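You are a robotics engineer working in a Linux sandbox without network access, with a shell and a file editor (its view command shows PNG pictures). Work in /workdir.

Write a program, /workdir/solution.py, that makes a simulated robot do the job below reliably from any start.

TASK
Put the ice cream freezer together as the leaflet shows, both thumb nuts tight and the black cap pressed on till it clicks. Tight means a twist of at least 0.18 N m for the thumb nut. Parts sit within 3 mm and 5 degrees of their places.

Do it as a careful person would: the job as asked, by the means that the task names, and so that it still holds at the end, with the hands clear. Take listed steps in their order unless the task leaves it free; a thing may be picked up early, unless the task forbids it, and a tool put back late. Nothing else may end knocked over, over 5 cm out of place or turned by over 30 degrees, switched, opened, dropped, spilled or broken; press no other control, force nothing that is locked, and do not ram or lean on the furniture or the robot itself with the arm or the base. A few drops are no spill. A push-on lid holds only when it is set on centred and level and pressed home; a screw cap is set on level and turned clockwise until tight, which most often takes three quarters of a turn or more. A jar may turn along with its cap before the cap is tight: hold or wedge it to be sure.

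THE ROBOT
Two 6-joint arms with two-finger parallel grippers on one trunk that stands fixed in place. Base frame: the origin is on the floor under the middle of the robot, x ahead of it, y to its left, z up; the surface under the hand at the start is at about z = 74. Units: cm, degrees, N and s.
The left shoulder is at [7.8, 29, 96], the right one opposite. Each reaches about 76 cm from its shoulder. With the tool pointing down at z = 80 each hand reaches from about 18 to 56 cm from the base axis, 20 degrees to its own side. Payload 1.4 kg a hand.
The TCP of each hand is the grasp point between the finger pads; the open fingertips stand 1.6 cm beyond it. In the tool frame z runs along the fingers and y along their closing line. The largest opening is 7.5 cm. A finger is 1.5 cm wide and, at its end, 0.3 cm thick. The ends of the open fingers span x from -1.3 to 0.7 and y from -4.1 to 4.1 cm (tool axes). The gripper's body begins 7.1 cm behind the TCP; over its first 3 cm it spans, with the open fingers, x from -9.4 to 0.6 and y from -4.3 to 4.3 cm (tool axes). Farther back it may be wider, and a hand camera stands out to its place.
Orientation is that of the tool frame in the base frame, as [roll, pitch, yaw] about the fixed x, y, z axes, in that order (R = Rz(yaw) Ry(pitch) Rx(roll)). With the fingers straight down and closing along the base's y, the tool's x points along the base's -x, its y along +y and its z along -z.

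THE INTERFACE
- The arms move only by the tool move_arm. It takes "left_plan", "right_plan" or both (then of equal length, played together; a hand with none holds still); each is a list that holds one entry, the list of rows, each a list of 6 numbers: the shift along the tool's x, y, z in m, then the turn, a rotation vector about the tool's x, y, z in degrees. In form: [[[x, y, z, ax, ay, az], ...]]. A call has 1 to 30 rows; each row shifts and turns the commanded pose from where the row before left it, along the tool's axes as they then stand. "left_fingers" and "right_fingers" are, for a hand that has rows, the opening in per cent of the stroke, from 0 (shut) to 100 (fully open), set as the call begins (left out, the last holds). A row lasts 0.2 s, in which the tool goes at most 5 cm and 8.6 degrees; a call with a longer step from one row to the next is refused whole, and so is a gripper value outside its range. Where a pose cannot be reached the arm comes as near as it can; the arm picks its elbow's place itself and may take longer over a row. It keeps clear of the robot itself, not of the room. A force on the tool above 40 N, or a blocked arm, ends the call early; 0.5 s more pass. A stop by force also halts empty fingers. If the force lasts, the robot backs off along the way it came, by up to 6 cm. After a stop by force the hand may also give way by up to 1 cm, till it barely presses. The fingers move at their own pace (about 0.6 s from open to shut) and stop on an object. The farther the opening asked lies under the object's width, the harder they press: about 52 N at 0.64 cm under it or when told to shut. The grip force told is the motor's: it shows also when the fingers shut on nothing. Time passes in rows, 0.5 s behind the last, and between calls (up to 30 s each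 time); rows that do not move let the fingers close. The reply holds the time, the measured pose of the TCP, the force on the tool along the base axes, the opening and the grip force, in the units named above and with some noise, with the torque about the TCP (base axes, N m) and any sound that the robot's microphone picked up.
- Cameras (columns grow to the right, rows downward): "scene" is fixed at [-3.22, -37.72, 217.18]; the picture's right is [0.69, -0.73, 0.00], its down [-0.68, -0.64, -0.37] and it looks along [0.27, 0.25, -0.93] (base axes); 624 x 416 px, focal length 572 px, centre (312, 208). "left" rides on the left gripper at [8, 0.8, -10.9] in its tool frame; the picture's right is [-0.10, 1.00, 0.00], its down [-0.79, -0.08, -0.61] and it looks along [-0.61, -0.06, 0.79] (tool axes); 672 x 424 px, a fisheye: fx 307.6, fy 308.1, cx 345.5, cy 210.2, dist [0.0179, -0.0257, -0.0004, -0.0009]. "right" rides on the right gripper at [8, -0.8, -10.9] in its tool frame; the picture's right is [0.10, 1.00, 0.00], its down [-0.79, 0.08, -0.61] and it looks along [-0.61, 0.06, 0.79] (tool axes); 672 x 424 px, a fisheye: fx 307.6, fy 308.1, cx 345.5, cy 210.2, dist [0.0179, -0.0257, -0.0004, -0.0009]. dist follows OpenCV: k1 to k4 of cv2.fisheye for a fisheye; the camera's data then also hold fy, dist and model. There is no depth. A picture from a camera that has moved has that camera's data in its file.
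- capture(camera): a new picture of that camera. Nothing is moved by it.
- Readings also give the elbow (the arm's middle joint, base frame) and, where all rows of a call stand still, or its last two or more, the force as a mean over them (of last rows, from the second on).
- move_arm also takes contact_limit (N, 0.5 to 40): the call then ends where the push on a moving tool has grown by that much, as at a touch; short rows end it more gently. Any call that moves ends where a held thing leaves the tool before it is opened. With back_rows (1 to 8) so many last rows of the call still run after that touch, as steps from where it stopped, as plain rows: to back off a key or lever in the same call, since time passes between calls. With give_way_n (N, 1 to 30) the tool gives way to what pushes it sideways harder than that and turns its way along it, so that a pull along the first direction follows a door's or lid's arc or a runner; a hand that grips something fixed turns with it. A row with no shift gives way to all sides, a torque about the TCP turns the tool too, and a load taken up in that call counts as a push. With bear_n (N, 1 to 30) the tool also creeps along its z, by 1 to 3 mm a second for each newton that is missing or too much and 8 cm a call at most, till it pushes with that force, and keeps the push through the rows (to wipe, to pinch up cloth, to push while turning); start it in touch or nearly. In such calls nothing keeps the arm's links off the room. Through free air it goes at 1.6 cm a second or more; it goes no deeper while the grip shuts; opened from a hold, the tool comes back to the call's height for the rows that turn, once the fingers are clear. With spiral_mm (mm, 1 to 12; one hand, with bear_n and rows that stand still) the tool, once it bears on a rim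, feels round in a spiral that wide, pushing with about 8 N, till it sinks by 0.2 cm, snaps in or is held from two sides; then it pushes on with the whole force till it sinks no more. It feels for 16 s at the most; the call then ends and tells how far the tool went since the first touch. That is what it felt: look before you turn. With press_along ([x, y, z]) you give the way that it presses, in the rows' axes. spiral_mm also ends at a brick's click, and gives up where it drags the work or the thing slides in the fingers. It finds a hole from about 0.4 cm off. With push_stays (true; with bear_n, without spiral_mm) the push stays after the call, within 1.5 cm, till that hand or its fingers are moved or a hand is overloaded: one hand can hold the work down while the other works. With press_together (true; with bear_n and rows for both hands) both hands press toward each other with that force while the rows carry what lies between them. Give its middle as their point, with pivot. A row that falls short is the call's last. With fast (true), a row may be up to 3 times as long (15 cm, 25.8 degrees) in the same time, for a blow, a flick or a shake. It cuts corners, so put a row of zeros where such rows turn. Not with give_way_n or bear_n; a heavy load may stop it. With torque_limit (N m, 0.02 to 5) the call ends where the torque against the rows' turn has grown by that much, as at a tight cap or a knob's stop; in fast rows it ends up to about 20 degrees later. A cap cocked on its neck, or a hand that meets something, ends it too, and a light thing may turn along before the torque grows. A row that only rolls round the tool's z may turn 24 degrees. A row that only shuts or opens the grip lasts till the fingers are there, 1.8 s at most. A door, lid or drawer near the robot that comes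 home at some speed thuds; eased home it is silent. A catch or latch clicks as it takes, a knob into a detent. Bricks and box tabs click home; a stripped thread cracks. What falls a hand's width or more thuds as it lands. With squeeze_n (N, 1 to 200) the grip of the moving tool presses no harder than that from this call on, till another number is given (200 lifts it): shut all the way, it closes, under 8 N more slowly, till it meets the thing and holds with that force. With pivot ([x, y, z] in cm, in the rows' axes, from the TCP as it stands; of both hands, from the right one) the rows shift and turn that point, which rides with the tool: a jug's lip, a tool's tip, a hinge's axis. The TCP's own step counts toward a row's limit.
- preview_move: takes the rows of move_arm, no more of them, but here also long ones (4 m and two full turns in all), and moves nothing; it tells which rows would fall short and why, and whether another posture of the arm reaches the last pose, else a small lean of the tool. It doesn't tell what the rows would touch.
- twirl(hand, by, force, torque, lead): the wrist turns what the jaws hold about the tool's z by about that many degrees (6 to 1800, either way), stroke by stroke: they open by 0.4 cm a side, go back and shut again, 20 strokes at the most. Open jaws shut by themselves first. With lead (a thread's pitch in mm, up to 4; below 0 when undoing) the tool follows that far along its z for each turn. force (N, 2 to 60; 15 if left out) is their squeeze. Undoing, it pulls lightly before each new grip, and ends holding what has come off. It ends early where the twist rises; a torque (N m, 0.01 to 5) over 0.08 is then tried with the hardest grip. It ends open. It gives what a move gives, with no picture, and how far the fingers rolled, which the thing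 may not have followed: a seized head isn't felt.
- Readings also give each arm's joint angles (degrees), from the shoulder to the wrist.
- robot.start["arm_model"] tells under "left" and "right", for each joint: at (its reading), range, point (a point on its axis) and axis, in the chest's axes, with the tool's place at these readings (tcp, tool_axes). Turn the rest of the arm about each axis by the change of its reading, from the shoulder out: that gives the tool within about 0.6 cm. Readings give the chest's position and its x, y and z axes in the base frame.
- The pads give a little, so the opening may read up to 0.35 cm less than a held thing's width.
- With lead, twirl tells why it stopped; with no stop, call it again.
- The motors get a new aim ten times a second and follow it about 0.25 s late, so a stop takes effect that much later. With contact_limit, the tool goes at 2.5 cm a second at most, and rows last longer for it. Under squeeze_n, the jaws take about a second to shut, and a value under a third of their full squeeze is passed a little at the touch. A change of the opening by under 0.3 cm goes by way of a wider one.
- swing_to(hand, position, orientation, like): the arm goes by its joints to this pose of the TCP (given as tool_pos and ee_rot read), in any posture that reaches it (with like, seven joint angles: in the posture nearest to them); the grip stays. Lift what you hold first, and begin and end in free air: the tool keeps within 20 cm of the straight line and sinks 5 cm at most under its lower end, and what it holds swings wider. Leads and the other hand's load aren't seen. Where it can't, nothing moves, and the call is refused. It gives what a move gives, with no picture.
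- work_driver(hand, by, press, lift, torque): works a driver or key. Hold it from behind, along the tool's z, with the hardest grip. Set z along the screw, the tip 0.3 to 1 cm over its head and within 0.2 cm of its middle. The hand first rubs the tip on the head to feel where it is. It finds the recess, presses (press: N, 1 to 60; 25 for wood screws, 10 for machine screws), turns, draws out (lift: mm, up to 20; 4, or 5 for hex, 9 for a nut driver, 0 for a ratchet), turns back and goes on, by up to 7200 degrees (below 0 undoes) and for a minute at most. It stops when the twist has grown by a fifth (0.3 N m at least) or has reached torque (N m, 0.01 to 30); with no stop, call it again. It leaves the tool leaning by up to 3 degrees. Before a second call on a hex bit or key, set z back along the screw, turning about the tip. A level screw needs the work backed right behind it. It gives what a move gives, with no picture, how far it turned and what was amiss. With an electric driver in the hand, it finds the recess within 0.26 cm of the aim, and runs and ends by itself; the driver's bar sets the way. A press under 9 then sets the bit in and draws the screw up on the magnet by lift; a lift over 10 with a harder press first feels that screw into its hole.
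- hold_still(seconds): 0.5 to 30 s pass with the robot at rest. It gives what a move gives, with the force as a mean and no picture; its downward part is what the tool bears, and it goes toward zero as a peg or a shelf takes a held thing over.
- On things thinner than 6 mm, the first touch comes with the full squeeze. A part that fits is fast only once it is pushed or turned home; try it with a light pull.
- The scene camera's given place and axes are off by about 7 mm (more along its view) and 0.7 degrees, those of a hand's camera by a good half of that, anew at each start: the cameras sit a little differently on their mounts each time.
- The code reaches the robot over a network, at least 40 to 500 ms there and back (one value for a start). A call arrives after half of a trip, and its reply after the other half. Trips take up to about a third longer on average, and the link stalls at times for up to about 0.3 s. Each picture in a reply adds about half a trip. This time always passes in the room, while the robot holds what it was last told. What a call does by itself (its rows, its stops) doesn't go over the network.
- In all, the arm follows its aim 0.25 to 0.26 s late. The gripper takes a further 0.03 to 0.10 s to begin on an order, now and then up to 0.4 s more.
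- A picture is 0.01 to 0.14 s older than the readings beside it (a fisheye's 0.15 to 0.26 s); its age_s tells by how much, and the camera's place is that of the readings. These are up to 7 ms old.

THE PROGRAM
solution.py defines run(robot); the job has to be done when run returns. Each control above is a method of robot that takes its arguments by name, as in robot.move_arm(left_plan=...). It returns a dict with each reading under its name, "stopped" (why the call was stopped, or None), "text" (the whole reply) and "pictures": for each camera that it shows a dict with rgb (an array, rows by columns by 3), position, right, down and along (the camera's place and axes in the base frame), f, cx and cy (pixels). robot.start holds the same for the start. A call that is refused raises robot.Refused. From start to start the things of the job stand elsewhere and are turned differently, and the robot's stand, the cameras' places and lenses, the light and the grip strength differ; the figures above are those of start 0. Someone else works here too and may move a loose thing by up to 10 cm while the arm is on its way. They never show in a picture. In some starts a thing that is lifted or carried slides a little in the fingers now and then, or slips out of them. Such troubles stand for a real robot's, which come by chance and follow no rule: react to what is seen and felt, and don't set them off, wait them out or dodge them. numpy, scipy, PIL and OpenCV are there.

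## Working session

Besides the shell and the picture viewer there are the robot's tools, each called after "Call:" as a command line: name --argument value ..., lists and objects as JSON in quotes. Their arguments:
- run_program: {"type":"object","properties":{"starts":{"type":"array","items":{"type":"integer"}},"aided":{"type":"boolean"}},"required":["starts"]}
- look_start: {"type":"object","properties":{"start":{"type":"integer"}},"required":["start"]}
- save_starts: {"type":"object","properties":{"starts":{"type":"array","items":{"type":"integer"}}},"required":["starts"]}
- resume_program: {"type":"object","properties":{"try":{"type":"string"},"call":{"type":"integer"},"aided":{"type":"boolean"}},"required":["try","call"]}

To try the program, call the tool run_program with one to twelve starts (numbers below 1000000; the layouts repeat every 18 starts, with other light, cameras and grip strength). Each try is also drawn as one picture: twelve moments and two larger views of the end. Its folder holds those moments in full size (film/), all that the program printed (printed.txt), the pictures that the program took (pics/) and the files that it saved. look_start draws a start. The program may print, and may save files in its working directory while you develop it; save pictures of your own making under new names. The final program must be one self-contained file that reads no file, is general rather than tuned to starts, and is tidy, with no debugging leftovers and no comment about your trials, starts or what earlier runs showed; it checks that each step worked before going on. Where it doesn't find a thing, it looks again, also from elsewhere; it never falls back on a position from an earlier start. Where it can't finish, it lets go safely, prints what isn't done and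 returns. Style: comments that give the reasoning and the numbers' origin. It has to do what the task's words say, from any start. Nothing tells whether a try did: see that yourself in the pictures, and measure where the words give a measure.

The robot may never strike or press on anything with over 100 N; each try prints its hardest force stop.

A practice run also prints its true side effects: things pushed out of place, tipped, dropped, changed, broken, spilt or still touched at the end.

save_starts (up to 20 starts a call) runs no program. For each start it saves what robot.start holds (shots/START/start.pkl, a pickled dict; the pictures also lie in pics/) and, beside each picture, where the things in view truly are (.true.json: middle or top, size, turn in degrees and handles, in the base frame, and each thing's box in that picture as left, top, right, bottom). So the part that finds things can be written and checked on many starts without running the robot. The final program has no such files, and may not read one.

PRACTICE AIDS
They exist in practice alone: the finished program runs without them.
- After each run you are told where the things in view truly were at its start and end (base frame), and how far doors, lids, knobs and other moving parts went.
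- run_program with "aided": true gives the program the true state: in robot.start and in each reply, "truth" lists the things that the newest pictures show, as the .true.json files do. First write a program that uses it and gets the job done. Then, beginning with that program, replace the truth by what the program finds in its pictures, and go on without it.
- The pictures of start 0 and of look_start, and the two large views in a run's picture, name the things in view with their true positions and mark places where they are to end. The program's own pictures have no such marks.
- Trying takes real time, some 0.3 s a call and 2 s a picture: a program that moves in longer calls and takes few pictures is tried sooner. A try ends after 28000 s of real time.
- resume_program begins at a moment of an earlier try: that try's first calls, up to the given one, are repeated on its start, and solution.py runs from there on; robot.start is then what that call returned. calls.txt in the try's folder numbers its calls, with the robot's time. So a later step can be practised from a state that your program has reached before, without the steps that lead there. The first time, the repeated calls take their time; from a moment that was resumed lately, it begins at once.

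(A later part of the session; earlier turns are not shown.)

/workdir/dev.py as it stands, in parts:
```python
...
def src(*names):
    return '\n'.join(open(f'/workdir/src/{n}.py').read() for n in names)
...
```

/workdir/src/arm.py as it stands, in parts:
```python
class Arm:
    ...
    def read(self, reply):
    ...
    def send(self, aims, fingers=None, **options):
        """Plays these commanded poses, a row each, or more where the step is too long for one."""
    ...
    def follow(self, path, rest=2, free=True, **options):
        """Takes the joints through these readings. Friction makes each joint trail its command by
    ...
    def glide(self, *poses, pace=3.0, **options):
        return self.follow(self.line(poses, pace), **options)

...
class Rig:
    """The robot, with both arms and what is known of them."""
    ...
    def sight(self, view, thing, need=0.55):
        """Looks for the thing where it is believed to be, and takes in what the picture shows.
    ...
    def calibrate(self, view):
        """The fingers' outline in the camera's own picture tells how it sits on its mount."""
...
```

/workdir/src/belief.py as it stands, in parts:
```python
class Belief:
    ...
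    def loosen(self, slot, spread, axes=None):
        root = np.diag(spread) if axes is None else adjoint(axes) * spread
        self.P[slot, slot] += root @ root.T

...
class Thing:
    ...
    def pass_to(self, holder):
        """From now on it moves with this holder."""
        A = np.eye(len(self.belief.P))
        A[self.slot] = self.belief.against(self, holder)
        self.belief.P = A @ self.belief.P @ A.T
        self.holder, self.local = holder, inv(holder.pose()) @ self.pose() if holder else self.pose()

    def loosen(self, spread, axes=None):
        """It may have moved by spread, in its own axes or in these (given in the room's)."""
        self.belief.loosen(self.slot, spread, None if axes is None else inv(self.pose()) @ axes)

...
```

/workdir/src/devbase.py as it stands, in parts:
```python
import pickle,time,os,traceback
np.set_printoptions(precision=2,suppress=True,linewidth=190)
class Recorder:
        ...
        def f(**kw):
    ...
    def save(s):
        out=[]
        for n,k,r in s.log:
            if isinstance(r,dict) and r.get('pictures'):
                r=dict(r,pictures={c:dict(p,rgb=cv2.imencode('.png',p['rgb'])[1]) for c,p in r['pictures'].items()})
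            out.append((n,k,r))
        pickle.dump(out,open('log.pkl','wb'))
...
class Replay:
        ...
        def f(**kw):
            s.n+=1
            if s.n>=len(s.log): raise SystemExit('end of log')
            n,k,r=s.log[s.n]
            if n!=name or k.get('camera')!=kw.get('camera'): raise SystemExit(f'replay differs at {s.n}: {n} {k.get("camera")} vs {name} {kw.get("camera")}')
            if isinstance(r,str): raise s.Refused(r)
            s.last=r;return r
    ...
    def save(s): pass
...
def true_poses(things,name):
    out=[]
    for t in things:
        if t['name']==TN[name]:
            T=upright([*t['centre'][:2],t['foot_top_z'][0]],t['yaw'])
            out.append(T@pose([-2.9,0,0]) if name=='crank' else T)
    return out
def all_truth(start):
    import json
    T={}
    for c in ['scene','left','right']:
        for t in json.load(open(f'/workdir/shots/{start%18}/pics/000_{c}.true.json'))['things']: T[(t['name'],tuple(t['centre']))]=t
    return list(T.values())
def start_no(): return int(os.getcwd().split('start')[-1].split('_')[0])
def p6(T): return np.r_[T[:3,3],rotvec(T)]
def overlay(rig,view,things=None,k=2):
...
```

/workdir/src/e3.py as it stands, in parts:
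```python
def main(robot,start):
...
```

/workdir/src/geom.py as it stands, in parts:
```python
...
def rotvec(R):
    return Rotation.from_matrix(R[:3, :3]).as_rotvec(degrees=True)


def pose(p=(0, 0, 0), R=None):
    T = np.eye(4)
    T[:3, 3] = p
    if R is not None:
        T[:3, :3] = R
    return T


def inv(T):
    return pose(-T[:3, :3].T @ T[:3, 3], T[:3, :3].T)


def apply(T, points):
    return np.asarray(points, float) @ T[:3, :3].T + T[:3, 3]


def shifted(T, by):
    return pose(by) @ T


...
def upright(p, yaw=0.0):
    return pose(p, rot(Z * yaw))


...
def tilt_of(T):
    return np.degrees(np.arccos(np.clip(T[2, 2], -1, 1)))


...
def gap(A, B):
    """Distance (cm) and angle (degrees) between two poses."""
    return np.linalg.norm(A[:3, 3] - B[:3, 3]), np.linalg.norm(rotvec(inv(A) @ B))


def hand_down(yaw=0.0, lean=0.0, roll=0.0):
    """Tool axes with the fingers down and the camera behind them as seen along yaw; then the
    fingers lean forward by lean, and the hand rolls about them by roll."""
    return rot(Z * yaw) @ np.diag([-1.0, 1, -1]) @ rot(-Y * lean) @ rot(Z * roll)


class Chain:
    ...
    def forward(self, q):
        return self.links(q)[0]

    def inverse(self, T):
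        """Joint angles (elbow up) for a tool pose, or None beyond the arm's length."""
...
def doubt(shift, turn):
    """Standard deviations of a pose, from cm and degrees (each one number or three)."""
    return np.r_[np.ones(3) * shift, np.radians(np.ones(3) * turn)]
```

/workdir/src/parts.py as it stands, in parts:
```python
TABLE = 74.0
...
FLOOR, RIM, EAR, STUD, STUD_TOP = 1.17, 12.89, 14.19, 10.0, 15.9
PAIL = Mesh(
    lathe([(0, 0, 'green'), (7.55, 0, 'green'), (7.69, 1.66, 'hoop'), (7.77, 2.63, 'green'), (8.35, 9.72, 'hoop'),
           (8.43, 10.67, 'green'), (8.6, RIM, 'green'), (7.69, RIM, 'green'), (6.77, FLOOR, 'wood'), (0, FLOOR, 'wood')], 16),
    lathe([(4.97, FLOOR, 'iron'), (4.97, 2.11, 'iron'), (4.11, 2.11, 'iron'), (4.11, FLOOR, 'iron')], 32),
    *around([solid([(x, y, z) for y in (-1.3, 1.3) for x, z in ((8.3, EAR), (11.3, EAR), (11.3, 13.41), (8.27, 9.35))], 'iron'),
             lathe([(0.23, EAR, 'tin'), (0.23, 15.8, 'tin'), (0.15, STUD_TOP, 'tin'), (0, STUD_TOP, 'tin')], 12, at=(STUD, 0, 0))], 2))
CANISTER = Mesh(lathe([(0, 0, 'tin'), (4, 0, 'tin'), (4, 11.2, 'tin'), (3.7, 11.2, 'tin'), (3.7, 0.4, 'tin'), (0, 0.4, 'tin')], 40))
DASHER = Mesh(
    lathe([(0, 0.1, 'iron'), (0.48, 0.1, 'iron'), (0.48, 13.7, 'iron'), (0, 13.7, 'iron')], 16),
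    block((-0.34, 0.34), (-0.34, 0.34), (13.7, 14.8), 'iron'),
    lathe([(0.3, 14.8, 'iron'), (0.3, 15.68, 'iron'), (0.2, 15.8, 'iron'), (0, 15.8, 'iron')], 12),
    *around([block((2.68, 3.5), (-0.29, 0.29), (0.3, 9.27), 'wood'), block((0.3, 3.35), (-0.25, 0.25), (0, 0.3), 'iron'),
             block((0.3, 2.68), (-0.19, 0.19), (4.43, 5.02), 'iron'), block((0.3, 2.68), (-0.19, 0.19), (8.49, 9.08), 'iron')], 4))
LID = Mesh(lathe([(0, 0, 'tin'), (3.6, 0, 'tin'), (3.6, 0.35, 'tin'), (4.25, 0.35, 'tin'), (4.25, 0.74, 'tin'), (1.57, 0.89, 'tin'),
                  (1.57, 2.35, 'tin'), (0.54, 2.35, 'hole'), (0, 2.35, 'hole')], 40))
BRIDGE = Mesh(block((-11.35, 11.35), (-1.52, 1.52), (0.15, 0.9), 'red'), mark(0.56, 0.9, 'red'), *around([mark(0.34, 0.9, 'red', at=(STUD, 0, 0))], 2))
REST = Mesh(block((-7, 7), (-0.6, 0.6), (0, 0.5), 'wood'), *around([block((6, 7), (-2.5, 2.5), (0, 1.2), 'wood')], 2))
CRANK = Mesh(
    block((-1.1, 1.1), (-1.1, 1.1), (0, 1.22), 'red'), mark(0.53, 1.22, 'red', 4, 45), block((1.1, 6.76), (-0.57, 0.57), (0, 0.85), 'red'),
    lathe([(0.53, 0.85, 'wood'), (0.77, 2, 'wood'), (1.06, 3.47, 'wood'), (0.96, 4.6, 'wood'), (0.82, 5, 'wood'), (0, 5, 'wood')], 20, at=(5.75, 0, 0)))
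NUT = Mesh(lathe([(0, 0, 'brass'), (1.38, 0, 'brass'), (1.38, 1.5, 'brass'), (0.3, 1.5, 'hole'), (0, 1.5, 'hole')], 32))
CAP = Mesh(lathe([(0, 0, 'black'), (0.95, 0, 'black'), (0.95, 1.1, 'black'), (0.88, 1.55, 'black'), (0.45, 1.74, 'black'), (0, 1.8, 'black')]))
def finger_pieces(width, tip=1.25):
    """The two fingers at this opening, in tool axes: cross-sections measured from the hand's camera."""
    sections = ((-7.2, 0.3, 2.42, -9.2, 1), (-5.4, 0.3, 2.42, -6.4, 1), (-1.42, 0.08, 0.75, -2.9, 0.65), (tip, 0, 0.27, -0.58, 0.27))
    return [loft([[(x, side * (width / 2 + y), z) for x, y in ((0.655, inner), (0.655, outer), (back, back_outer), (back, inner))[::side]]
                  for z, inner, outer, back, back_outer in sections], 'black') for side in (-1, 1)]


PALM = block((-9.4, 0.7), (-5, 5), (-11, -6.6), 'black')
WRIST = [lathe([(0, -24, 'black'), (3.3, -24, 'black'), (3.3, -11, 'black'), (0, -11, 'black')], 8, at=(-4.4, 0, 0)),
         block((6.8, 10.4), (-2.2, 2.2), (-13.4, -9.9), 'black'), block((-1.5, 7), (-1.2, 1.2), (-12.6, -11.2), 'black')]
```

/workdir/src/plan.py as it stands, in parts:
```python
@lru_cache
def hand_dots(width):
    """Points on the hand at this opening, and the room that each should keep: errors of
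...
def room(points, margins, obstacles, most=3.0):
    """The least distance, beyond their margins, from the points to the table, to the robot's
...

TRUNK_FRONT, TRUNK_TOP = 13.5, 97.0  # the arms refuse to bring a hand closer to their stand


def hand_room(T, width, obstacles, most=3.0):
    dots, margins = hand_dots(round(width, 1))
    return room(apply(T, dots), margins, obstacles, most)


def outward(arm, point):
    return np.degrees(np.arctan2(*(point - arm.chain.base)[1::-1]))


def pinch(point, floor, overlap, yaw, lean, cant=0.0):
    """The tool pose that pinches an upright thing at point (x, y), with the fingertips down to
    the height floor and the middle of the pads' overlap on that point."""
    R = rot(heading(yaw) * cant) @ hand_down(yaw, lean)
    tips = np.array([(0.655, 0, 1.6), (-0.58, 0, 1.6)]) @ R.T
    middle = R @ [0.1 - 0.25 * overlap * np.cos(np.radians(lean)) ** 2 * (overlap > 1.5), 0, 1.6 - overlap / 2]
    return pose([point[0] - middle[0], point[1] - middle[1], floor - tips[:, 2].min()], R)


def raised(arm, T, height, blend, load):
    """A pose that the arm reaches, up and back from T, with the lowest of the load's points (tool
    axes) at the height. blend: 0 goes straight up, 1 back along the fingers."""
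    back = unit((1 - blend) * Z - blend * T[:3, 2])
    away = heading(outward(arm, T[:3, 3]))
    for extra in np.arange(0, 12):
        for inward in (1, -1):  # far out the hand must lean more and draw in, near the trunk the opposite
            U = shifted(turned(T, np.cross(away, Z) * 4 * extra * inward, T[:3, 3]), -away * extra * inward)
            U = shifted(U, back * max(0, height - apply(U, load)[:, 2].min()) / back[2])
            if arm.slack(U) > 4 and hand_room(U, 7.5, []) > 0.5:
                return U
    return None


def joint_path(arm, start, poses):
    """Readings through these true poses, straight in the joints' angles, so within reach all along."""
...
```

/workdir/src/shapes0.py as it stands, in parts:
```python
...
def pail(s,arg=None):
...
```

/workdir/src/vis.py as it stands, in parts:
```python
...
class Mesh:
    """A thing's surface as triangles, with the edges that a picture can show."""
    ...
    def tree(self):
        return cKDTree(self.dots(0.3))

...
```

```bash
cd /workdir && cat > src/kinds.py <<'E'
class Kind:
    """How a sort of part is gripped and set in its place.

    width: across the grip. floor: the fingertips' height on it. overlap: how much of it the pads cover.
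    grips: (point, the hand's yaw on it, cost). turns: how many yaws of it are alike.
    seat: its height in the pail when home. gates: the heights at which it meets something that it
    must be in line with, each with the play (cm) that there is."""

    def __init__(self, mesh, width, floor, overlap, grips, turns, seat, gates, cants=(0,)):
        self.mesh, self.width, self.floor, self.overlap = mesh, width, floor, overlap
        self.grips, self.turns, self.seat, self.gates, self.cants = grips, turns, seat, gates, cants
        self.alike = [upright((0, 0, 0), 360 * i / turns) for i in range(turns)]


MIDDLE, ROUND = [((0, 0), 0, 0)], 24
PIN_TOP = FLOOR + 0.4 + 15.8
KINDS = {
    'pail': Kind(PAIL, 0, 0, 0, [], 2, 0, []),
    # Wider than the jaws open, so it is taken by its wall.
    'canister': Kind(CANISTER, 0.5, 9.2, 2.0, [((0, y), 0, 0) for y in (-3.85, 3.85)], ROUND, FLOOR, [(RIM, 0.8), (2.11, 0.08)]),
    'dasher': Kind(DASHER, 0.96, 11.2, 2.4, [((0, 0), yaw, 0) for yaw in range(0, 90, 15)], 4, FLOOR + 0.4, [(RIM, 0.3), (FLOOR + 11.2, 0.1)]),
    'lid': Kind(LID, 3.14, 1.12, 1.2, MIDDLE, ROUND, FLOOR + 11.2 - 0.35, [(PIN_TOP, 0.1), (FLOOR + 11.2, 0.08)]),
    'bridge': Kind(BRIDGE, 3.04, -0.3, 1.2, [((x, 0), 0, abs(x) / 4) for x in (-4.5, -2.8, 0, 3.4, 4.5)], 2, EAR, [(PIN_TOP, 0.12), (STUD_TOP, 0.07)], (0, -7, 7, -14, 14)),
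    'nut': Kind(NUT, 2.76, 0.25, 1.25, MIDDLE, ROUND, EAR + 0.9, [(STUD_TOP, 0.06)]),
    'crank': Kind(CRANK, 2.2, 0.22, 1.0, [((0, 0), 0, 0), ((0, 0), 180, 0.7)], 1, EAR + 0.9, [(PIN_TOP, 0.06)], (0, -7, 7)),
    'cap': Kind(CAP, 1.9, 0.3, 1.2, MIDDLE, ROUND, EAR + 2.12, [(PIN_TOP, 0.06)]),
}


class Part(Thing):
    def __init__(self, belief, name, T, spread):
        self.kind = KINDS[name]
        super().__init__(belief, name, self.kind.mesh, None, T, spread)
E
cat > src/job.py <<'E'
LEANS = (0, 8, 16, 24, 32, 40, 48, 56, -10)
LYING = doubt((0.3, 0.3, 0.02), (0.15, 0.15, 3))


class Trouble(Exception):
    """A step did not work out."""


class Job:
    def __init__(self, rig):
        self.rig, self.belief, self.pail, self.fixtures = rig, rig.belief, None, []

    # Planning

    def obstacles(self, *but):
        return [(p.mesh, p.pose()) for p in self.rig.parts if p not in but and not isinstance(p.holder, Arm)] + self.fixtures

    def held(self, arm):
        return next((p for p in self.rig.parts if p.holder is arm), None)

    def strain(self, arm, T, lift):
        """A cost for working at this tool pose and up to lift cm above it; inf out of reach."""
        slack = arm.slack(T)
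        if slack > 3:
            slack = min(slack, arm.slack(shifted(T, Z * lift)) + 1)
        if slack <= 3:
            return np.inf
        q = arm.chain.inverse(T)
        return (max(0, 12 - slack) / 6) ** 2 + ((q[4] - 90) / 40) ** 2 + (q[5] / 90) ** 2 + (max(0, 55 - q[2]) / 20) ** 2

    def best_pose(self, arm, choices, lift, width, obstacles, limit=np.inf):
        """Of the choices (tool pose, cost) the one that is easiest to reach with room for the hand."""
        best, least = None, limit
        for cost, i in sorted((extra + self.strain(arm, T, lift), i) for i, (T, extra) in enumerate(choices)):
            if cost >= least:
                break
            T = choices[i][0]
            free = min(hand_room(T, width, obstacles[0], 0.5) + 0.7, hand_room(T, width, obstacles[1], 1.2)) if obstacles[0] else hand_room(T, width, obstacles[1], 1.2)
            if free > 0:
                free = min(free, *(hand_room(shifted(T, Z * up), width, obstacles[1], 1.2) for up in np.arange(1.5, min(lift, 6), 2)), 1.2)
                cost += 3 * (1.2 - free) ** 2
            if free > 0 and cost < least:
                best, least = T, cost
        return best, least

    def plan(self, part, arm, at, goals, lift, limit=np.inf):
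        """The best grip with which the arm can take the part at the pose 'at' and lower it by lift to one
        of the goals (pose, cost). Gives the cost, the tool's pose at the pick and the point gripped."""
        kind, others, best = part.kind, self.obstacles(part), (limit, None, None)
        floor = max(kind.floor, TABLE + 0.25 - at[2, 3])
        grips = [(extra + (lean / 30) ** 2 + (lean < 0) + (cant / 5) ** 2, point, yaw, lean, cant)
                 for point, yaw, extra in kind.grips for lean in LEANS for cant in kind.cants]
        for cost, point, yaw, lean, cant in sorted(grips):
            if cost >= best[0]:
                break
            G = pinch(point, floor, kind.overlap, yaw, lean, cant)
            place, more = self.best_pose(arm, [(T @ G, extra) for T, extra in goals], lift, kind.width + 1.0, ([], others), best[0] - cost)
            if place is not None:
                pick, most = self.best_pose(arm, [(at @ S @ G, 0) for S in kind.alike], 4, kind.width + 2, ([], others), best[0] - cost - more)
                if pick is not None:
                    best = cost + more + most, pick, apply(pick @ inv(G), [*point, floor + kind.overlap / 2])
        return best

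    def load(self, arm):
        """Points (tool axes) of the hand and of what it holds, with their margins."""
        dots, margins = hand_dots(round(arm.width * 2) / 2)
        part = self.held(arm)
        if part is None:
            return dots[::3], margins[::3]
        return np.vstack([dots[::3], apply(part.local, part.mesh.cloud)]), np.r_[margins[::3], np.full(len(part.mesh.cloud), 0.2)]

    def route(self, arm, goal):
        """Readings of a way to the goal that passes over everything: (up and across, down)."""
        dots, margins = self.load(arm)
        obstacles, start = self.obstacles(), arm.pose()
        top = max(TABLE + 16, *(apply(T, mesh.points)[:, 2].max() for mesh, T in obstacles)) + 2.5
        ends = [room(apply(T, dots), margins, obstacles) for T in (start, goal)]
        best = -np.inf, None
        for height, first, last in [(top + up, a, b) for up in (0, 4) for a, b in ((0.3, 0.6), (0, 0.3), (0, 0), (0.6, 0), (0.6, 1), (1, 0.6))]:
            vias = [raised(arm, start, height, first, dots), raised(arm, goal, height, last, dots)]
            if any(T is None for T in vias):
                continue
            across = joint_path(arm, arm.q, vias)
            down = joint_path(arm, across[-1], [goal])
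            worst = 0
            for q in across + down:
                T = arm.chain.forward(q + arm.errors[:6])
                need = min(1.5, *(end + 0.15 * gap(T, U)[0] - 0.3 for end, U in zip(ends, (start, goal))))
                worst = min(worst, room(apply(T, dots), margins, obstacles, 2.0) - need)
            if worst > best[0]:
                best = worst, (across, down)
            if worst >= 0:
                break
        if best[0] < -1.2:
            raise Trouble('no clear way for the %s hand' % arm.side)
        return best[1]

    # Moving and looking

    def travel(self, arm, goal, **options):
        across, down = self.route(arm, goal)
        arm.follow(across + down, **options)

    def look(self, arm, *parts):
        """Takes a picture and takes in the pail and these parts. Tells which of them were seen."""
        view = self.rig.view(arm)
        fits = {part: self.rig.sight(view, part) for part in dict.fromkeys((self.pail, *parts))}
        self.note(view, fits)
        return [fits[part].good for part in parts]

    def note(self, view, fits):
        pass

    def steer(self, arm, T, tolerance, tries=3, **options):
        for _ in range(tries):
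            arm.glide(T, pace=1.2, **options)
            if gap(arm.pose(), T)[0] < tolerance:
                break

    def pick(self, part, arm, tool, point):
        kind = part.kind
        G, point = inv(part.pose()) @ tool, apply(inv(part.pose()), point)
        over = Z * (part.mesh.points[:, 2].max() - kind.floor + 1.5 if part.name != 'crank' else 3.5)
        while arm.slack(shifted(tool, over)) < 2:
            over = over * 0.9
        self.travel(arm, shifted(tool, over), fingers=min(7.5, kind.width + 3))
        self.look(arm, part)
        arm.glide(shifted(part.pose() @ G, Z * 1.0), pace=1.2, fingers=kind.width + 2)
        self.look(arm, part)
        self.steer(arm, part.pose() @ G, 0.13)
        show(arm, 'at grip', part.pose() @ G)
        arm.send([arm.aim] * 2, fingers=0)
        show(arm, 'shut', part.pose() @ G)
        part.pass_to(arm)
        part.loosen(doubt((0.1, 0.3, 0.06), (1.5, 1.5, 3)), pose(apply(part.pose(), point), arm.pose()[:3, :3]))
        part.local = shifted(part.local, -Y * apply(part.local, point)[1])
        part.point = point
        before = part.local
        arm.glide(shifted(arm.pose(), Z * 2.5), pace=1)
        self.look(arm, part)
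        show(arm, 'lifted');print('   in hand moved', p6(inv(before) @ part.local))

    def seats(self, part):
        """The poses (with a cost) at which the part is home."""
        kind, P = part.kind, self.pail.pose()
        if part.name == 'nut':
            return [(P @ pose([part.stud, 0, kind.seat]) @ S, 0) for S in kind.alike]
        if part.name == 'crank':
            return [(P @ upright(Z * kind.seat, yaw), 3.0 * (yaw % 180 == 0)) for yaw in (0, 90, 180, 270)]
        return [(P @ pose(Z * kind.seat) @ S, 0) for S in kind.alike]
E
cat > src/ecommon.py <<'E'
def viewpose(A,tgt,dist,yaw,lean,roll=0,ray=-0.35):
    Rr=hand_down(yaw,lean,roll);a=np.array([ray,0,np.sqrt(1-ray*ray)])
    return pose(np.array(tgt)-Rr@a*dist-Rr@A.camera.local[:3,3],Rr)
def setup(robot,start,job_class=None,look=True):
    rig=Rig(robot);th=all_truth(start);P={};job=(job_class or DevJob)(rig)
    for name in ['pail','bridge','crank','lid','canister','dasher','nut','cap']:
        for i,T in enumerate(true_poses(th,name)):
            t=Part(rig.belief,name,T,doubt((.1,.1,.02),(.1,.1,.5)));rig.parts.append(t);P[name+('2' if i else '')]=t
    job.pail=P['pail'];job.fixtures.append((REST,shifted(P['bridge'].pose(),-Z*1.2)));job.P=P
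    P['nut'].stud=10;P['nut2'].stud=-10
    for A in rig.arms if look else []:
        v=rig.view(A,robot.start['pictures'][A.side]);f=rig.calibrate(v)
        see(rig,A,rig.view(A,robot.start['pictures'][A.side]))
    return job,rig,P
def see(rig,A,v=None,only=None):
    v=v or rig.view(A);note(rig,v,{t:rig.sight(v,t) for t in only or rig.parts});return v
def note(rig,v,fits):
    print('  see',rig.robot.n,v.arm.side,', '.join(f'{t.name}{"" if f.good else "!!"} {f.count}:{f.support:.2f}/{getattr(f,"surprise",0):.1f}' for t,f in fits.items() if f.count))
    cv2.imwrite(f'o{rig.robot.n:03d}_{v.arm.side}.jpg',overlay(rig,v))
class DevJob(Job):
    def note(s,v,fits): note(s.rig,v,fits)
def show(A,t='',T=None):
    print(t,A.side,'#',A.rig.robot.n,'true',A.pose()[:3,3],'' if T is None else f'err {A.pose()[:3,3]-T[:3,3]} {rotvec(A.pose()@inv(T))}','F',A.force,A.torque,'w',A.width,A.grip)
def dump(job,tag):
    rig=job.rig;M=rig.belief.members
    keep=lambda m:{k:(('ref',M.index(v)) if any(v is x for x in M) else v) for k,v in vars(m).items() if k in('errors','play','q','aim','bias','way','mount','local','holder','point','stud','seen','home')}
    pickle.dump(dict(P=rig.belief.P,members=[keep(m) for m in M],n=rig.robot.n),open(f'state_{tag}.pkl','wb'));print('=== state',tag,'at call',rig.robot.n)
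def restore(robot,run,tag):
    d=glob.glob(f'/workdir/runs/{run:03d}_*')[0];start=int(d.split('start')[-1].split('_')[0]);st=pickle.load(open(f'{d}/state_{tag}.pkl','rb'))
    now=robot.start;robot.start=pickle.load(open(f'/workdir/shots/{start%18}/start.pkl','rb'))
    job,rig,P=setup(robot,start,look=False);M=rig.belief.members
    for m,k in zip(M,st['members']):
        for a,v in k.items(): setattr(m,a,M[v[1]] if isinstance(v,tuple) and v[0]=='ref' else v)
    rig.belief.P=st['P'];robot.n=st['n']
    for A in rig.arms: A.read(now)
    return job,rig,P
def run(robot):
    rec=Recorder(robot)
    try: main(rec,start_no())
    except Exception: traceback.print_exc(file=__import__('sys').stdout)
    finally: rec.save()
E
sed -i 's/^import pickle,time,os,traceback/import pickle,time,os,traceback,glob/' src/devbase.py
cat > t10.py <<'E'
from dev import *
exec(src('geom','vis','belief','parts','arm','plan','kinds','job','devbase','ecommon'))
class Fake:
    n=0
os.chdir('v')
for s in map(int,sys.argv[1:]) if sys.argv[1:] else [s for s in range(18) if s!=15]:
    r=Fake();r.start=pickle.load(open(f'/workdir/shots/{s}/start.pkl','rb'));job,rig,P=setup(r,s,look=False);t=time.time();out=[]
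    for n in ['canister','dasher','lid','bridge','nut','nut2','crank','cap']:
        p=P[n];k=p.kind;o=n+':'
        for A in rig.arms:
            c,T,pt=job.plan(p,A,p.pose(),job.seats(p),k.gates[0][0]+1-k.seat)
            o+=' -' if T is None else f' {c:.1f}/{180-tilt_of(T):.0f}'
        out.append(o);p.local=job.seats(p)[1 if n=='crank' else 0][0]
    print(s,' | '.join(out),f'{time.time()-t:.1f}s')
E
python3 t10.py
```

```text
0 canister: 0.3/16 - | dasher: 0.8/16 2.5/40 | lid: 1.0/24 - | bridge: 9.0/48 15.5/48 | nut: - - | nut2: - - | crank: - 11.5/40 | cap: 6.3/8 8.2/40 3.1s
1 canister: 0.3/16 - | dasher: 0.8/24 - | lid: 0.7/16 - | bridge: - 6.2/40 | nut: - - | nut2: - - | crank: 11.7/40 - | cap: 6.2/16 - 2.2s
2 canister: 0.3/8 - | dasher: 0.4/16 - | lid: 0.5/8 - | bridge: 10.0/48 4.9/32 | nut: - - | nut2: - - | crank: - 13.1/40 | cap: 8.3/40 8.5/40 2.2s
3 canister: 0.4/16 - | dasher: 0.9/24 0.7/24 | lid: 0.7/16 - | bridge: 13.7/48 3.5/16 | nut: - - | nut2: - - | crank: 9.0/16 10.2/16 | cap: 6.9/24 7.3/16 2.6s
4 canister: 0.8/24 - | dasher: 0.4/16 - | lid: 0.5/8 - | bridge: 6.1/40 6.2/32 | nut: - - | nut2: - - | crank: - - | cap: 7.5/24 8.6/40 2.4s
5 canister: 0.1/8 - | dasher: 0.7/24 - | lid: 1.5/32 - | bridge: 3.7/32 - | nut: - - | nut2: - - | crank: - - | cap: 6.1/8 - 2.1s
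6 canister: 0.1/8 - | dasher: 0.7/24 6.7/56 | lid: 0.4/0 - | bridge: 16.0/48 6.4/40 | nut: - - | nut2: - - | crank: 8.6/0 - | cap: 8.2/10 8.7/40 2.7s
7 canister: 2.0/40 9.6/56 | dasher: 0.8/24 - | lid: 0.7/16 - | bridge: - - | nut: - - | nut2: - - | crank: 10.3/32 10.6/24 | cap: - 6.8/24 2.9s
8 canister: 0.6/24 - | dasher: 0.8/24 - | lid: 0.7/16 - | bridge: 7.9/48 - | nut: - - | nut2: - - | crank: 9.9/24 - | cap: 6.9/16 - 1.5s
9 canister: 1.4/32 - | dasher: 0.2/8 - | lid: 1.4/24 - | bridge: 10.2/41 - | nut: - - | nut2: - - | crank: 9.9/8 - | cap: 7.1/24 10.7/40 2.5s
10 canister: 1.5/32 - | dasher: 0.4/16 - | lid: 0.5/8 - | bridge: 11.9/48 7.0/40 | nut: - - | nut2: - - | crank: - - | cap: 6.1/8 8.4/40 2.4s
11 canister: 3.9/40 - | dasher: 0.4/16 - | lid: 1.0/24 - | bridge: 12.6/41 6.3/40 | nut: - - | nut2: - - | crank: 8.5/8 - | cap: 6.5/16 - 2.5s
12 canister: 0.3/16 - | dasher: 1.0/24 1.9/40 | lid: 0.7/16 - | bridge: 5.6/40 6.2/32 | nut: - - | nut2: - - | crank: 9.5/16 12.7/40 | cap: 8.1/40 7.9/32 1.9s
13 canister: 1.2/32 - | dasher: 1.8/40 3.6/56 | lid: 1.5/32 - | bridge: - - | nut: - - | nut2: - - | crank: - - | cap: 7.2/32 10.9/40 1.4s
14 canister: 0.6/24 - | dasher: 0.7/24 - | lid: 1.0/24 - | bridge: - - | nut: - - | nut2: - - | crank: - - | cap: 7.9/40 - 1.4s
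16 canister: 0.2/8 - | dasher: 0.1/8 - | lid: 0.4/8 - | bridge: 9.4/25 4.1/32 | nut: - - | nut2: - - | crank: 9.9/24 13.7/40 | cap: 6.5/24 8.5/40 2.5s
17 canister: 0.6/24 - | dasher: 0.8/24 2.1/40 | lid: 0.8/16 - | bridge: - 4.4/24 | nut: - - | nut2: - - | crank: 10.8/40 10.1/24 | cap: 7.4/32 7.2/24 2.4s
```

```bash
cd /workdir && python3 - <<'E'
s=open('/workdir/src/plan.py').read()
a=s.index('@lru_cache');b=s.index('def outward')
s=s[:a]+'''TRUNK_FRONT, TRUNK_TOP = 13.5, 97.0  # the arms refuse to bring a hand closer to their stand


@lru_cache
def hand_dots(width):
    """Points on the hand at this opening, and the room that each should keep: errors of
    pose and of steering grow with the distance from the fingertips."""
    fingers = Mesh(*finger_pieces(width, tip=1.6))
    fine, coarse = fingers.dots(0.4), np.vstack([fingers.cloud, Mesh(PALM, *WRIST).dots(1.4)])
    dots = np.vstack([fine[fine[:, 2] > -1.5], coarse[coarse[:, 2] <= -1.5]])
    return dots, np.minimum(0.2 + 0.22 * (1.6 - dots[:, 2]), 1.6)


def distances(points, obstacles, most):
    """From each point to the table, the robot's trunk or the obstacles (mesh, pose), up to most."""
    trunk = np.maximum(points[:, 0] - TRUNK_FRONT, points[:, 2] - TRUNK_TOP)
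    least = np.minimum(np.minimum(points[:, 2] - TABLE, trunk), most)
    for mesh, T in obstacles:
        local = apply(inv(T), points)
        near = np.all(np.abs(local - mesh.middle) < mesh.half + most, axis=1)
        if near.any():
            least[near] = np.minimum(least[near], mesh.tree.query(local[near], distance_upper_bound=most)[0])
    return least


def hand_room(T, width, obstacles):
    """The share, up to 1, that the hand at T keeps of the room that it should."""
    dots, margins = hand_dots(round(width, 1))
    return min(1, np.min(distances(apply(T, dots), obstacles, 1.6) / margins))


'''+s[b:]
s=s.replace("hand_room(U, 7.5, []) > 0.5","hand_room(U, 7.5, []) > 0.9")
open('/workdir/src/plan.py','w').write(s)
s=open('/workdir/src/job.py').read()
a=s.index("            free = min(hand_room(T, width, obstacles[0]");b=s.index("        return best, least")
s=s[:a]+'''            free = hand_room(T, width, obstacles)
            if free > 0.5:
                free = min(free, *(hand_room(shifted(T, Z * up), width, obstacles) for up in np.arange(1.5, max(2, min(lift, 6)), 2)))
                cost += 20 * (1 - free) ** 2
            if free > 0.5 and cost < least:
                best, least = T, cost
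'''+s[b:]
s=s.replace("([], others)","others")
s=s.replace('''        """Points (tool axes) of the hand and of what it holds, with their margins."""
        dots, margins = hand_dots(round(arm.width * 2) / 2)
        part = self.held(arm)
        if part is None:
            return dots[::3], margins[::3]
        return np.vstack([dots[::3], apply(part.local, part.mesh.cloud)]), np.r_[margins[::3], np.full(len(part.mesh.cloud), 0.2)]
''','''        """Points (tool axes) of the hand and of what it holds."""
        part = self.held(arm)
        if part is None:
            return hand_dots(7.5)[0][::2]
        return np.vstack([hand_dots(round(arm.width, 1))[0][::2], apply(part.local, part.mesh.cloud)])
''')
s=s.replace("dots, margins = self.load(arm)","dots = self.load(arm)")
s=s.replace("room(apply(T, dots), margins, obstacles) for","distances(apply(T, dots), obstacles, 2.0).min() for")
s=s.replace("room(apply(T, dots), margins, obstacles, 2.0) - need","distances(apply(T, dots), obstacles, 2.0).min() - need")
s=s.replace("need = min(1.5,","need = min(1.8,")
open('/workdir/src/job.py','w').write(s)
E
python3 t10.py
```

```text
0 canister: 0.3/16 - | dasher: 0.8/16 2.5/40 | lid: 0.7/24 - | bridge: 7.1/48 12.0/17 | nut: 1.9/40 - | nut2: 0.8/24 1.2/32 | crank: - 3.1/40 | cap: 0.1/8 2.1/40 2.0s
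1 canister: 0.3/16 - | dasher: 0.8/24 - | lid: 0.3/16 - | bridge: - 5.2/40 | nut: - - | nut2: 0.1/8 - | crank: 3.4/40 - | cap: 0.3/16 - 1.2s
2 canister: 0.3/8 - | dasher: 0.4/16 - | lid: 0.1/8 - | bridge: 7.9/41 3.8/40 | nut: 0.8/24 - | nut2: 0.0/0 0.7/24 | crank: - 5.6/40 | cap: 2.1/40 1.8/40 0.9s
3 canister: 0.4/16 - | dasher: 0.9/24 0.7/24 | lid: 0.3/16 - | bridge: 11.4/48 1.6/16 | nut: - 0.1/8 | nut2: 0.1/8 1.1/32 | crank: 0.7/16 1.8/16 | cap: 0.9/24 0.7/16 1.0s
4 canister: 0.8/24 - | dasher: 0.4/16 - | lid: 0.1/8 - | bridge: 4.8/40 4.5/40 | nut: 3.0/40 - | nut2: 4.4/40 - | crank: - - | cap: 1.6/32 1.8/40 1.3s
5 canister: 0.1/8 - | dasher: 0.7/24 - | lid: 1.1/32 - | bridge: 2.5/40 - | nut: 0.0/0 1.8/40 | nut2: 0.1/8 - | crank: - - | cap: 0.1/8 - 0.8s
6 canister: 0.1/8 - | dasher: 0.7/24 6.7/56 | lid: 0.0/0 - | bridge: 13.7/48 5.1/40 | nut: 0.1/8 0.7/24 | nut2: 1.2/32 - | crank: 0.4/8 - | cap: 1.9/10 3.8/40 1.3s
7 canister: 1.8/40 - | dasher: 0.8/24 - | lid: 0.3/16 - | bridge: - 9.4/16 | nut: - 1.8/40 | nut2: - 0.1/8 | crank: 1.9/32 2.2/24 | cap: - 0.7/24 1.4s
8 canister: 0.6/24 - | dasher: 0.8/24 - | lid: 0.3/16 - | bridge: 5.9/48 - | nut: 0.1/8 - | nut2: 1.4/32 - | crank: 1.6/24 - | cap: 0.3/16 - 0.6s
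9 canister: 1.3/32 - | dasher: 0.2/8 - | lid: 1.0/24 - | bridge: 7.4/41 13.9/42 | nut: 2.1/10 1.8/40 | nut2: 0.1/8 - | crank: 1.6/8 - | cap: 0.7/24 6.0/40 1.1s
10 canister: 1.5/32 - | dasher: 0.4/16 - | lid: 0.1/8 - | bridge: 9.6/48 6.0/40 | nut: 1.1/32 0.7/24 | nut2: 1.8/40 - | crank: - - | cap: 0.1/8 2.1/40 1.1s
11 canister: 3.5/48 - | dasher: 0.4/16 - | lid: 0.6/24 - | bridge: 8.9/41 5.3/40 | nut: 0.6/24 - | nut2: - - | crank: 0.1/8 - | cap: 0.5/16 - 1.0s
12 canister: 0.3/16 - | dasher: 1.0/24 1.9/40 | lid: 0.3/16 - | bridge: 4.6/40 5.0/40 | nut: 0.3/16 - | nut2: - 0.6/16 | crank: 3.5/16 6.7/40 | cap: 2.0/40 1.2/32 0.8s
13 canister: 1.2/32 - | dasher: 1.8/40 3.6/56 | lid: 1.2/32 - | bridge: - 11.8/42 | nut: 1.1/32 - | nut2: 1.4/32 1.2/32 | crank: - - | cap: 1.2/32 4.1/40 0.7s
14 canister: 0.6/24 - | dasher: 0.7/24 - | lid: 0.6/24 - | bridge: - - | nut: 0.7/24 3.1/40 | nut2: 0.6/24 - | crank: - - | cap: 1.8/40 - 0.9s
16 canister: 0.2/8 - | dasher: 0.1/8 - | lid: 0.1/8 - | bridge: 6.7/12 2.7/32 | nut: 0.5/16 - | nut2: 0.0/0 - | crank: 1.6/24 6.3/40 | cap: 0.7/24 1.8/40 0.9s
17 canister: 0.6/24 - | dasher: 0.8/24 2.1/40 | lid: 0.4/16 - | bridge: - 3.1/24 | nut: 1.1/32 0.2/8 | nut2: 1.4/0 1.9/40 | crank: 2.5/40 1.8/24 | cap: 1.2/32 0.7/24 1.1s
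```

```bash
cd /workdir && ls && wc -l src/*.py && cat mk.sh && cat src/geom.py
```

```text
__pycache__
crop.py
dev.py
kin0.py
mk.sh
mont.py
pics
reach.py
runs
sheet.py
shots
solution.py
src
stack.py
start0
t1.py
t10.py
t2.py
t3.py
t4.py
t5.py
t6.py
t7.py
t8.py
t9.py
v
  191 src/arm.py
   40 src/ba.py
   82 src/belief.py
   66 src/devbase.py
   52 src/e1.py
   54 src/e2.py
   30 src/e3.py
   41 src/ecommon.py
   22 src/errfit.py
   42 src/exp_base.py
  152 src/geom.py
  149 src/job.py
   33 src/kinds.py
   48 src/parts.py
   66 src/plan.py
   54 src/shapes0.py
   29 src/shapes1.py
  300 src/vis.py
  191 src/vis0.py
 1642 total
#!/bin/bash
cd /workdir; for n in "$@"; do cat src/$n.py; echo; echo; done > solution.py; python3 -m py_compile solution.py
from functools import cached_property, lru_cache

import cv2
import numpy as np
from scipy.spatial import ConvexHull, cKDTree
from scipy.spatial.transform import Rotation

X, Y, Z = np.eye(3)


def unit(v):
    return v / np.maximum(np.linalg.norm(v, axis=-1, keepdims=True), 1e-12)


def rot(vector):
    """Rotation matrix of a rotation vector in degrees."""
    return cv2.Rodrigues(np.radians(np.asarray(vector, float)))[0]


def rotvec(R):
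    return Rotation.from_matrix(R[:3, :3]).as_rotvec(degrees=True)


def pose(p=(0, 0, 0), R=None):
    T = np.eye(4)
    T[:3, 3] = p
    if R is not None:
        T[:3, :3] = R
    return T


def inv(T):
    return pose(-T[:3, :3].T @ T[:3, 3], T[:3, :3].T)


def apply(T, points):
    return np.asarray(points, float) @ T[:3, :3].T + T[:3, 3]


def shifted(T, by):
    return pose(by) @ T


def turned(T, vector, about):
    R = rot(vector)
    return pose(about - R @ about, R) @ T


def upright(p, yaw=0.0):
    return pose(p, rot(Z * yaw))


def yaw_of(T):
    return np.degrees(np.arctan2(T[1, 0], T[0, 0]))


def tilt_of(T):
    return np.degrees(np.arccos(np.clip(T[2, 2], -1, 1)))


def wrap(angle, period=360.0):
    return (angle + period / 2) % period - period / 2


def heading(yaw):
    return np.array([np.cos(np.radians(yaw)), np.sin(np.radians(yaw)), 0.0])


def between(A, B, t):
    """The pose a share t of the way from A to B."""
    return pose(A[:3, 3] + t * (B[:3, 3] - A[:3, 3]), A[:3, :3] @ rot(t * rotvec(inv(A) @ B)))


def gap(A, B):
    """Distance (cm) and angle (degrees) between two poses."""
    return np.linalg.norm(A[:3, 3] - B[:3, 3]), np.linalg.norm(rotvec(inv(A) @ B))


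def hand_down(yaw=0.0, lean=0.0, roll=0.0):
    """Tool axes with the fingers down and the camera behind them as seen along yaw; then the
    fingers lean forward by lean, and the hand rolls about them by roll."""
    return rot(Z * yaw) @ np.diag([-1.0, 1, -1]) @ rot(-Y * lean) @ rot(Z * roll)


class Chain:
    """Kinematics of one arm, from the robot's own arm model. Joint angles are in degrees."""

    def __init__(self, model, chest):
        used = [0, 1, 3, 4, 5, 6]  # the third entry of the model is no joint on this arm
        self.used = used
        self.points = np.array(model['point'])[used] + chest
        self.axes = unit(np.array(model['axis'])[used])
        self.at = np.array(model['at'])[used]
        self.tool = pose(np.array(model['tcp']) + chest, Rotation.from_matrix(np.array(model['tool_axes']).T).as_matrix())
        self.low, self.high = np.array(model['range'])[used].T
        # Restate the model in the posture with the upper arm upright and the fingers down.
        rest = np.array([0.0, 0, 90, 90, 90, 0])
        self.tool, self.points, self.axes = self.links(rest)
        self.axes, self.at = np.round(self.axes), rest
        self.tool[:3, :3] = np.round(self.tool[:3, :3])
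        self.base = self.points[0]
        self.points[:, 1] = self.tool[1, 3] = self.base[1]
        self.wrist = apply(inv(self.tool), [self.points[5, 0], self.base[1], self.points[4, 2]])

    def links(self, q):
        """Tool pose, and a point and the direction of each joint's axis."""
        M, points, axes = np.eye(4), [], []
        for p, a, angle in zip(self.points, self.axes, q - self.at):
            points.append(apply(M, p))
            axes.append(M[:3, :3] @ a)
            M = M @ turned(np.eye(4), a * angle, p)
        return M @ self.tool, np.array(points), np.array(axes)

    def forward(self, q):
        return self.links(q)[0]

    def inverse(self, T):
        """Joint angles (elbow up) for a tool pose, or None beyond the arm's length."""
        W = apply(T, self.wrist) - self.base
        swing = np.degrees(np.arctan2(W[1], W[0]))
        pitch, side, roll = Rotation.from_matrix(rot(-Z * swing) @ T[:3, :3] @ self.tool[:3, :3].T).as_euler('YXZ', degrees=True)
        shoulder, elbow, knuckle, cross = (self.points[[1, 2, 3, 4]] - self.base)[:, [0, 2]]
        drop = knuckle[1] - cross[1]
        aim = np.array([np.hypot(W[0], W[1]) + drop * np.sin(np.radians(pitch)), W[2] + drop * np.cos(np.radians(pitch))]) - shoulder
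        upper, fore, d = np.linalg.norm(elbow - shoulder), np.linalg.norm(knuckle - elbow), np.linalg.norm(aim)
        if not abs(upper - fore) < d < upper + fore:
            return None
        q2 = np.degrees(np.arctan2(*aim) - np.arccos((upper**2 + d**2 - fore**2) / (2 * upper * d)))
        bend = np.degrees(np.arccos((d**2 - upper**2 - fore**2) / (2 * upper * fore)) - np.arctan2(*(knuckle - elbow)))
        turns = [swing * self.axes[0, 2], q2, bend, pitch - q2 - bend, side * self.axes[4, 0], roll * self.axes[5, 2]]
        return self.at + turns


def adjoint(T):
    """Restates a small motion (shift in cm, turn in rad) from the axes of T in those that T is given in."""
    A = np.zeros((6, 6))
    A[:3, :3] = A[3:, 3:] = T[:3, :3]
    A[:3, 3:] = np.cross(T[:3, 3], T[:3, :3].T).T
    return A


def nudge(motion):
    return pose(motion[:3], rot(np.degrees(motion[3:])))


def motion_of(T):
    return np.r_[T[:3, 3], np.radians(rotvec(T))]


def doubt(shift, turn):
    """Standard deviations of a pose, from cm and degrees (each one number or three)."""
    return np.r_[np.ones(3) * shift, np.radians(np.ones(3) * turn)]
```

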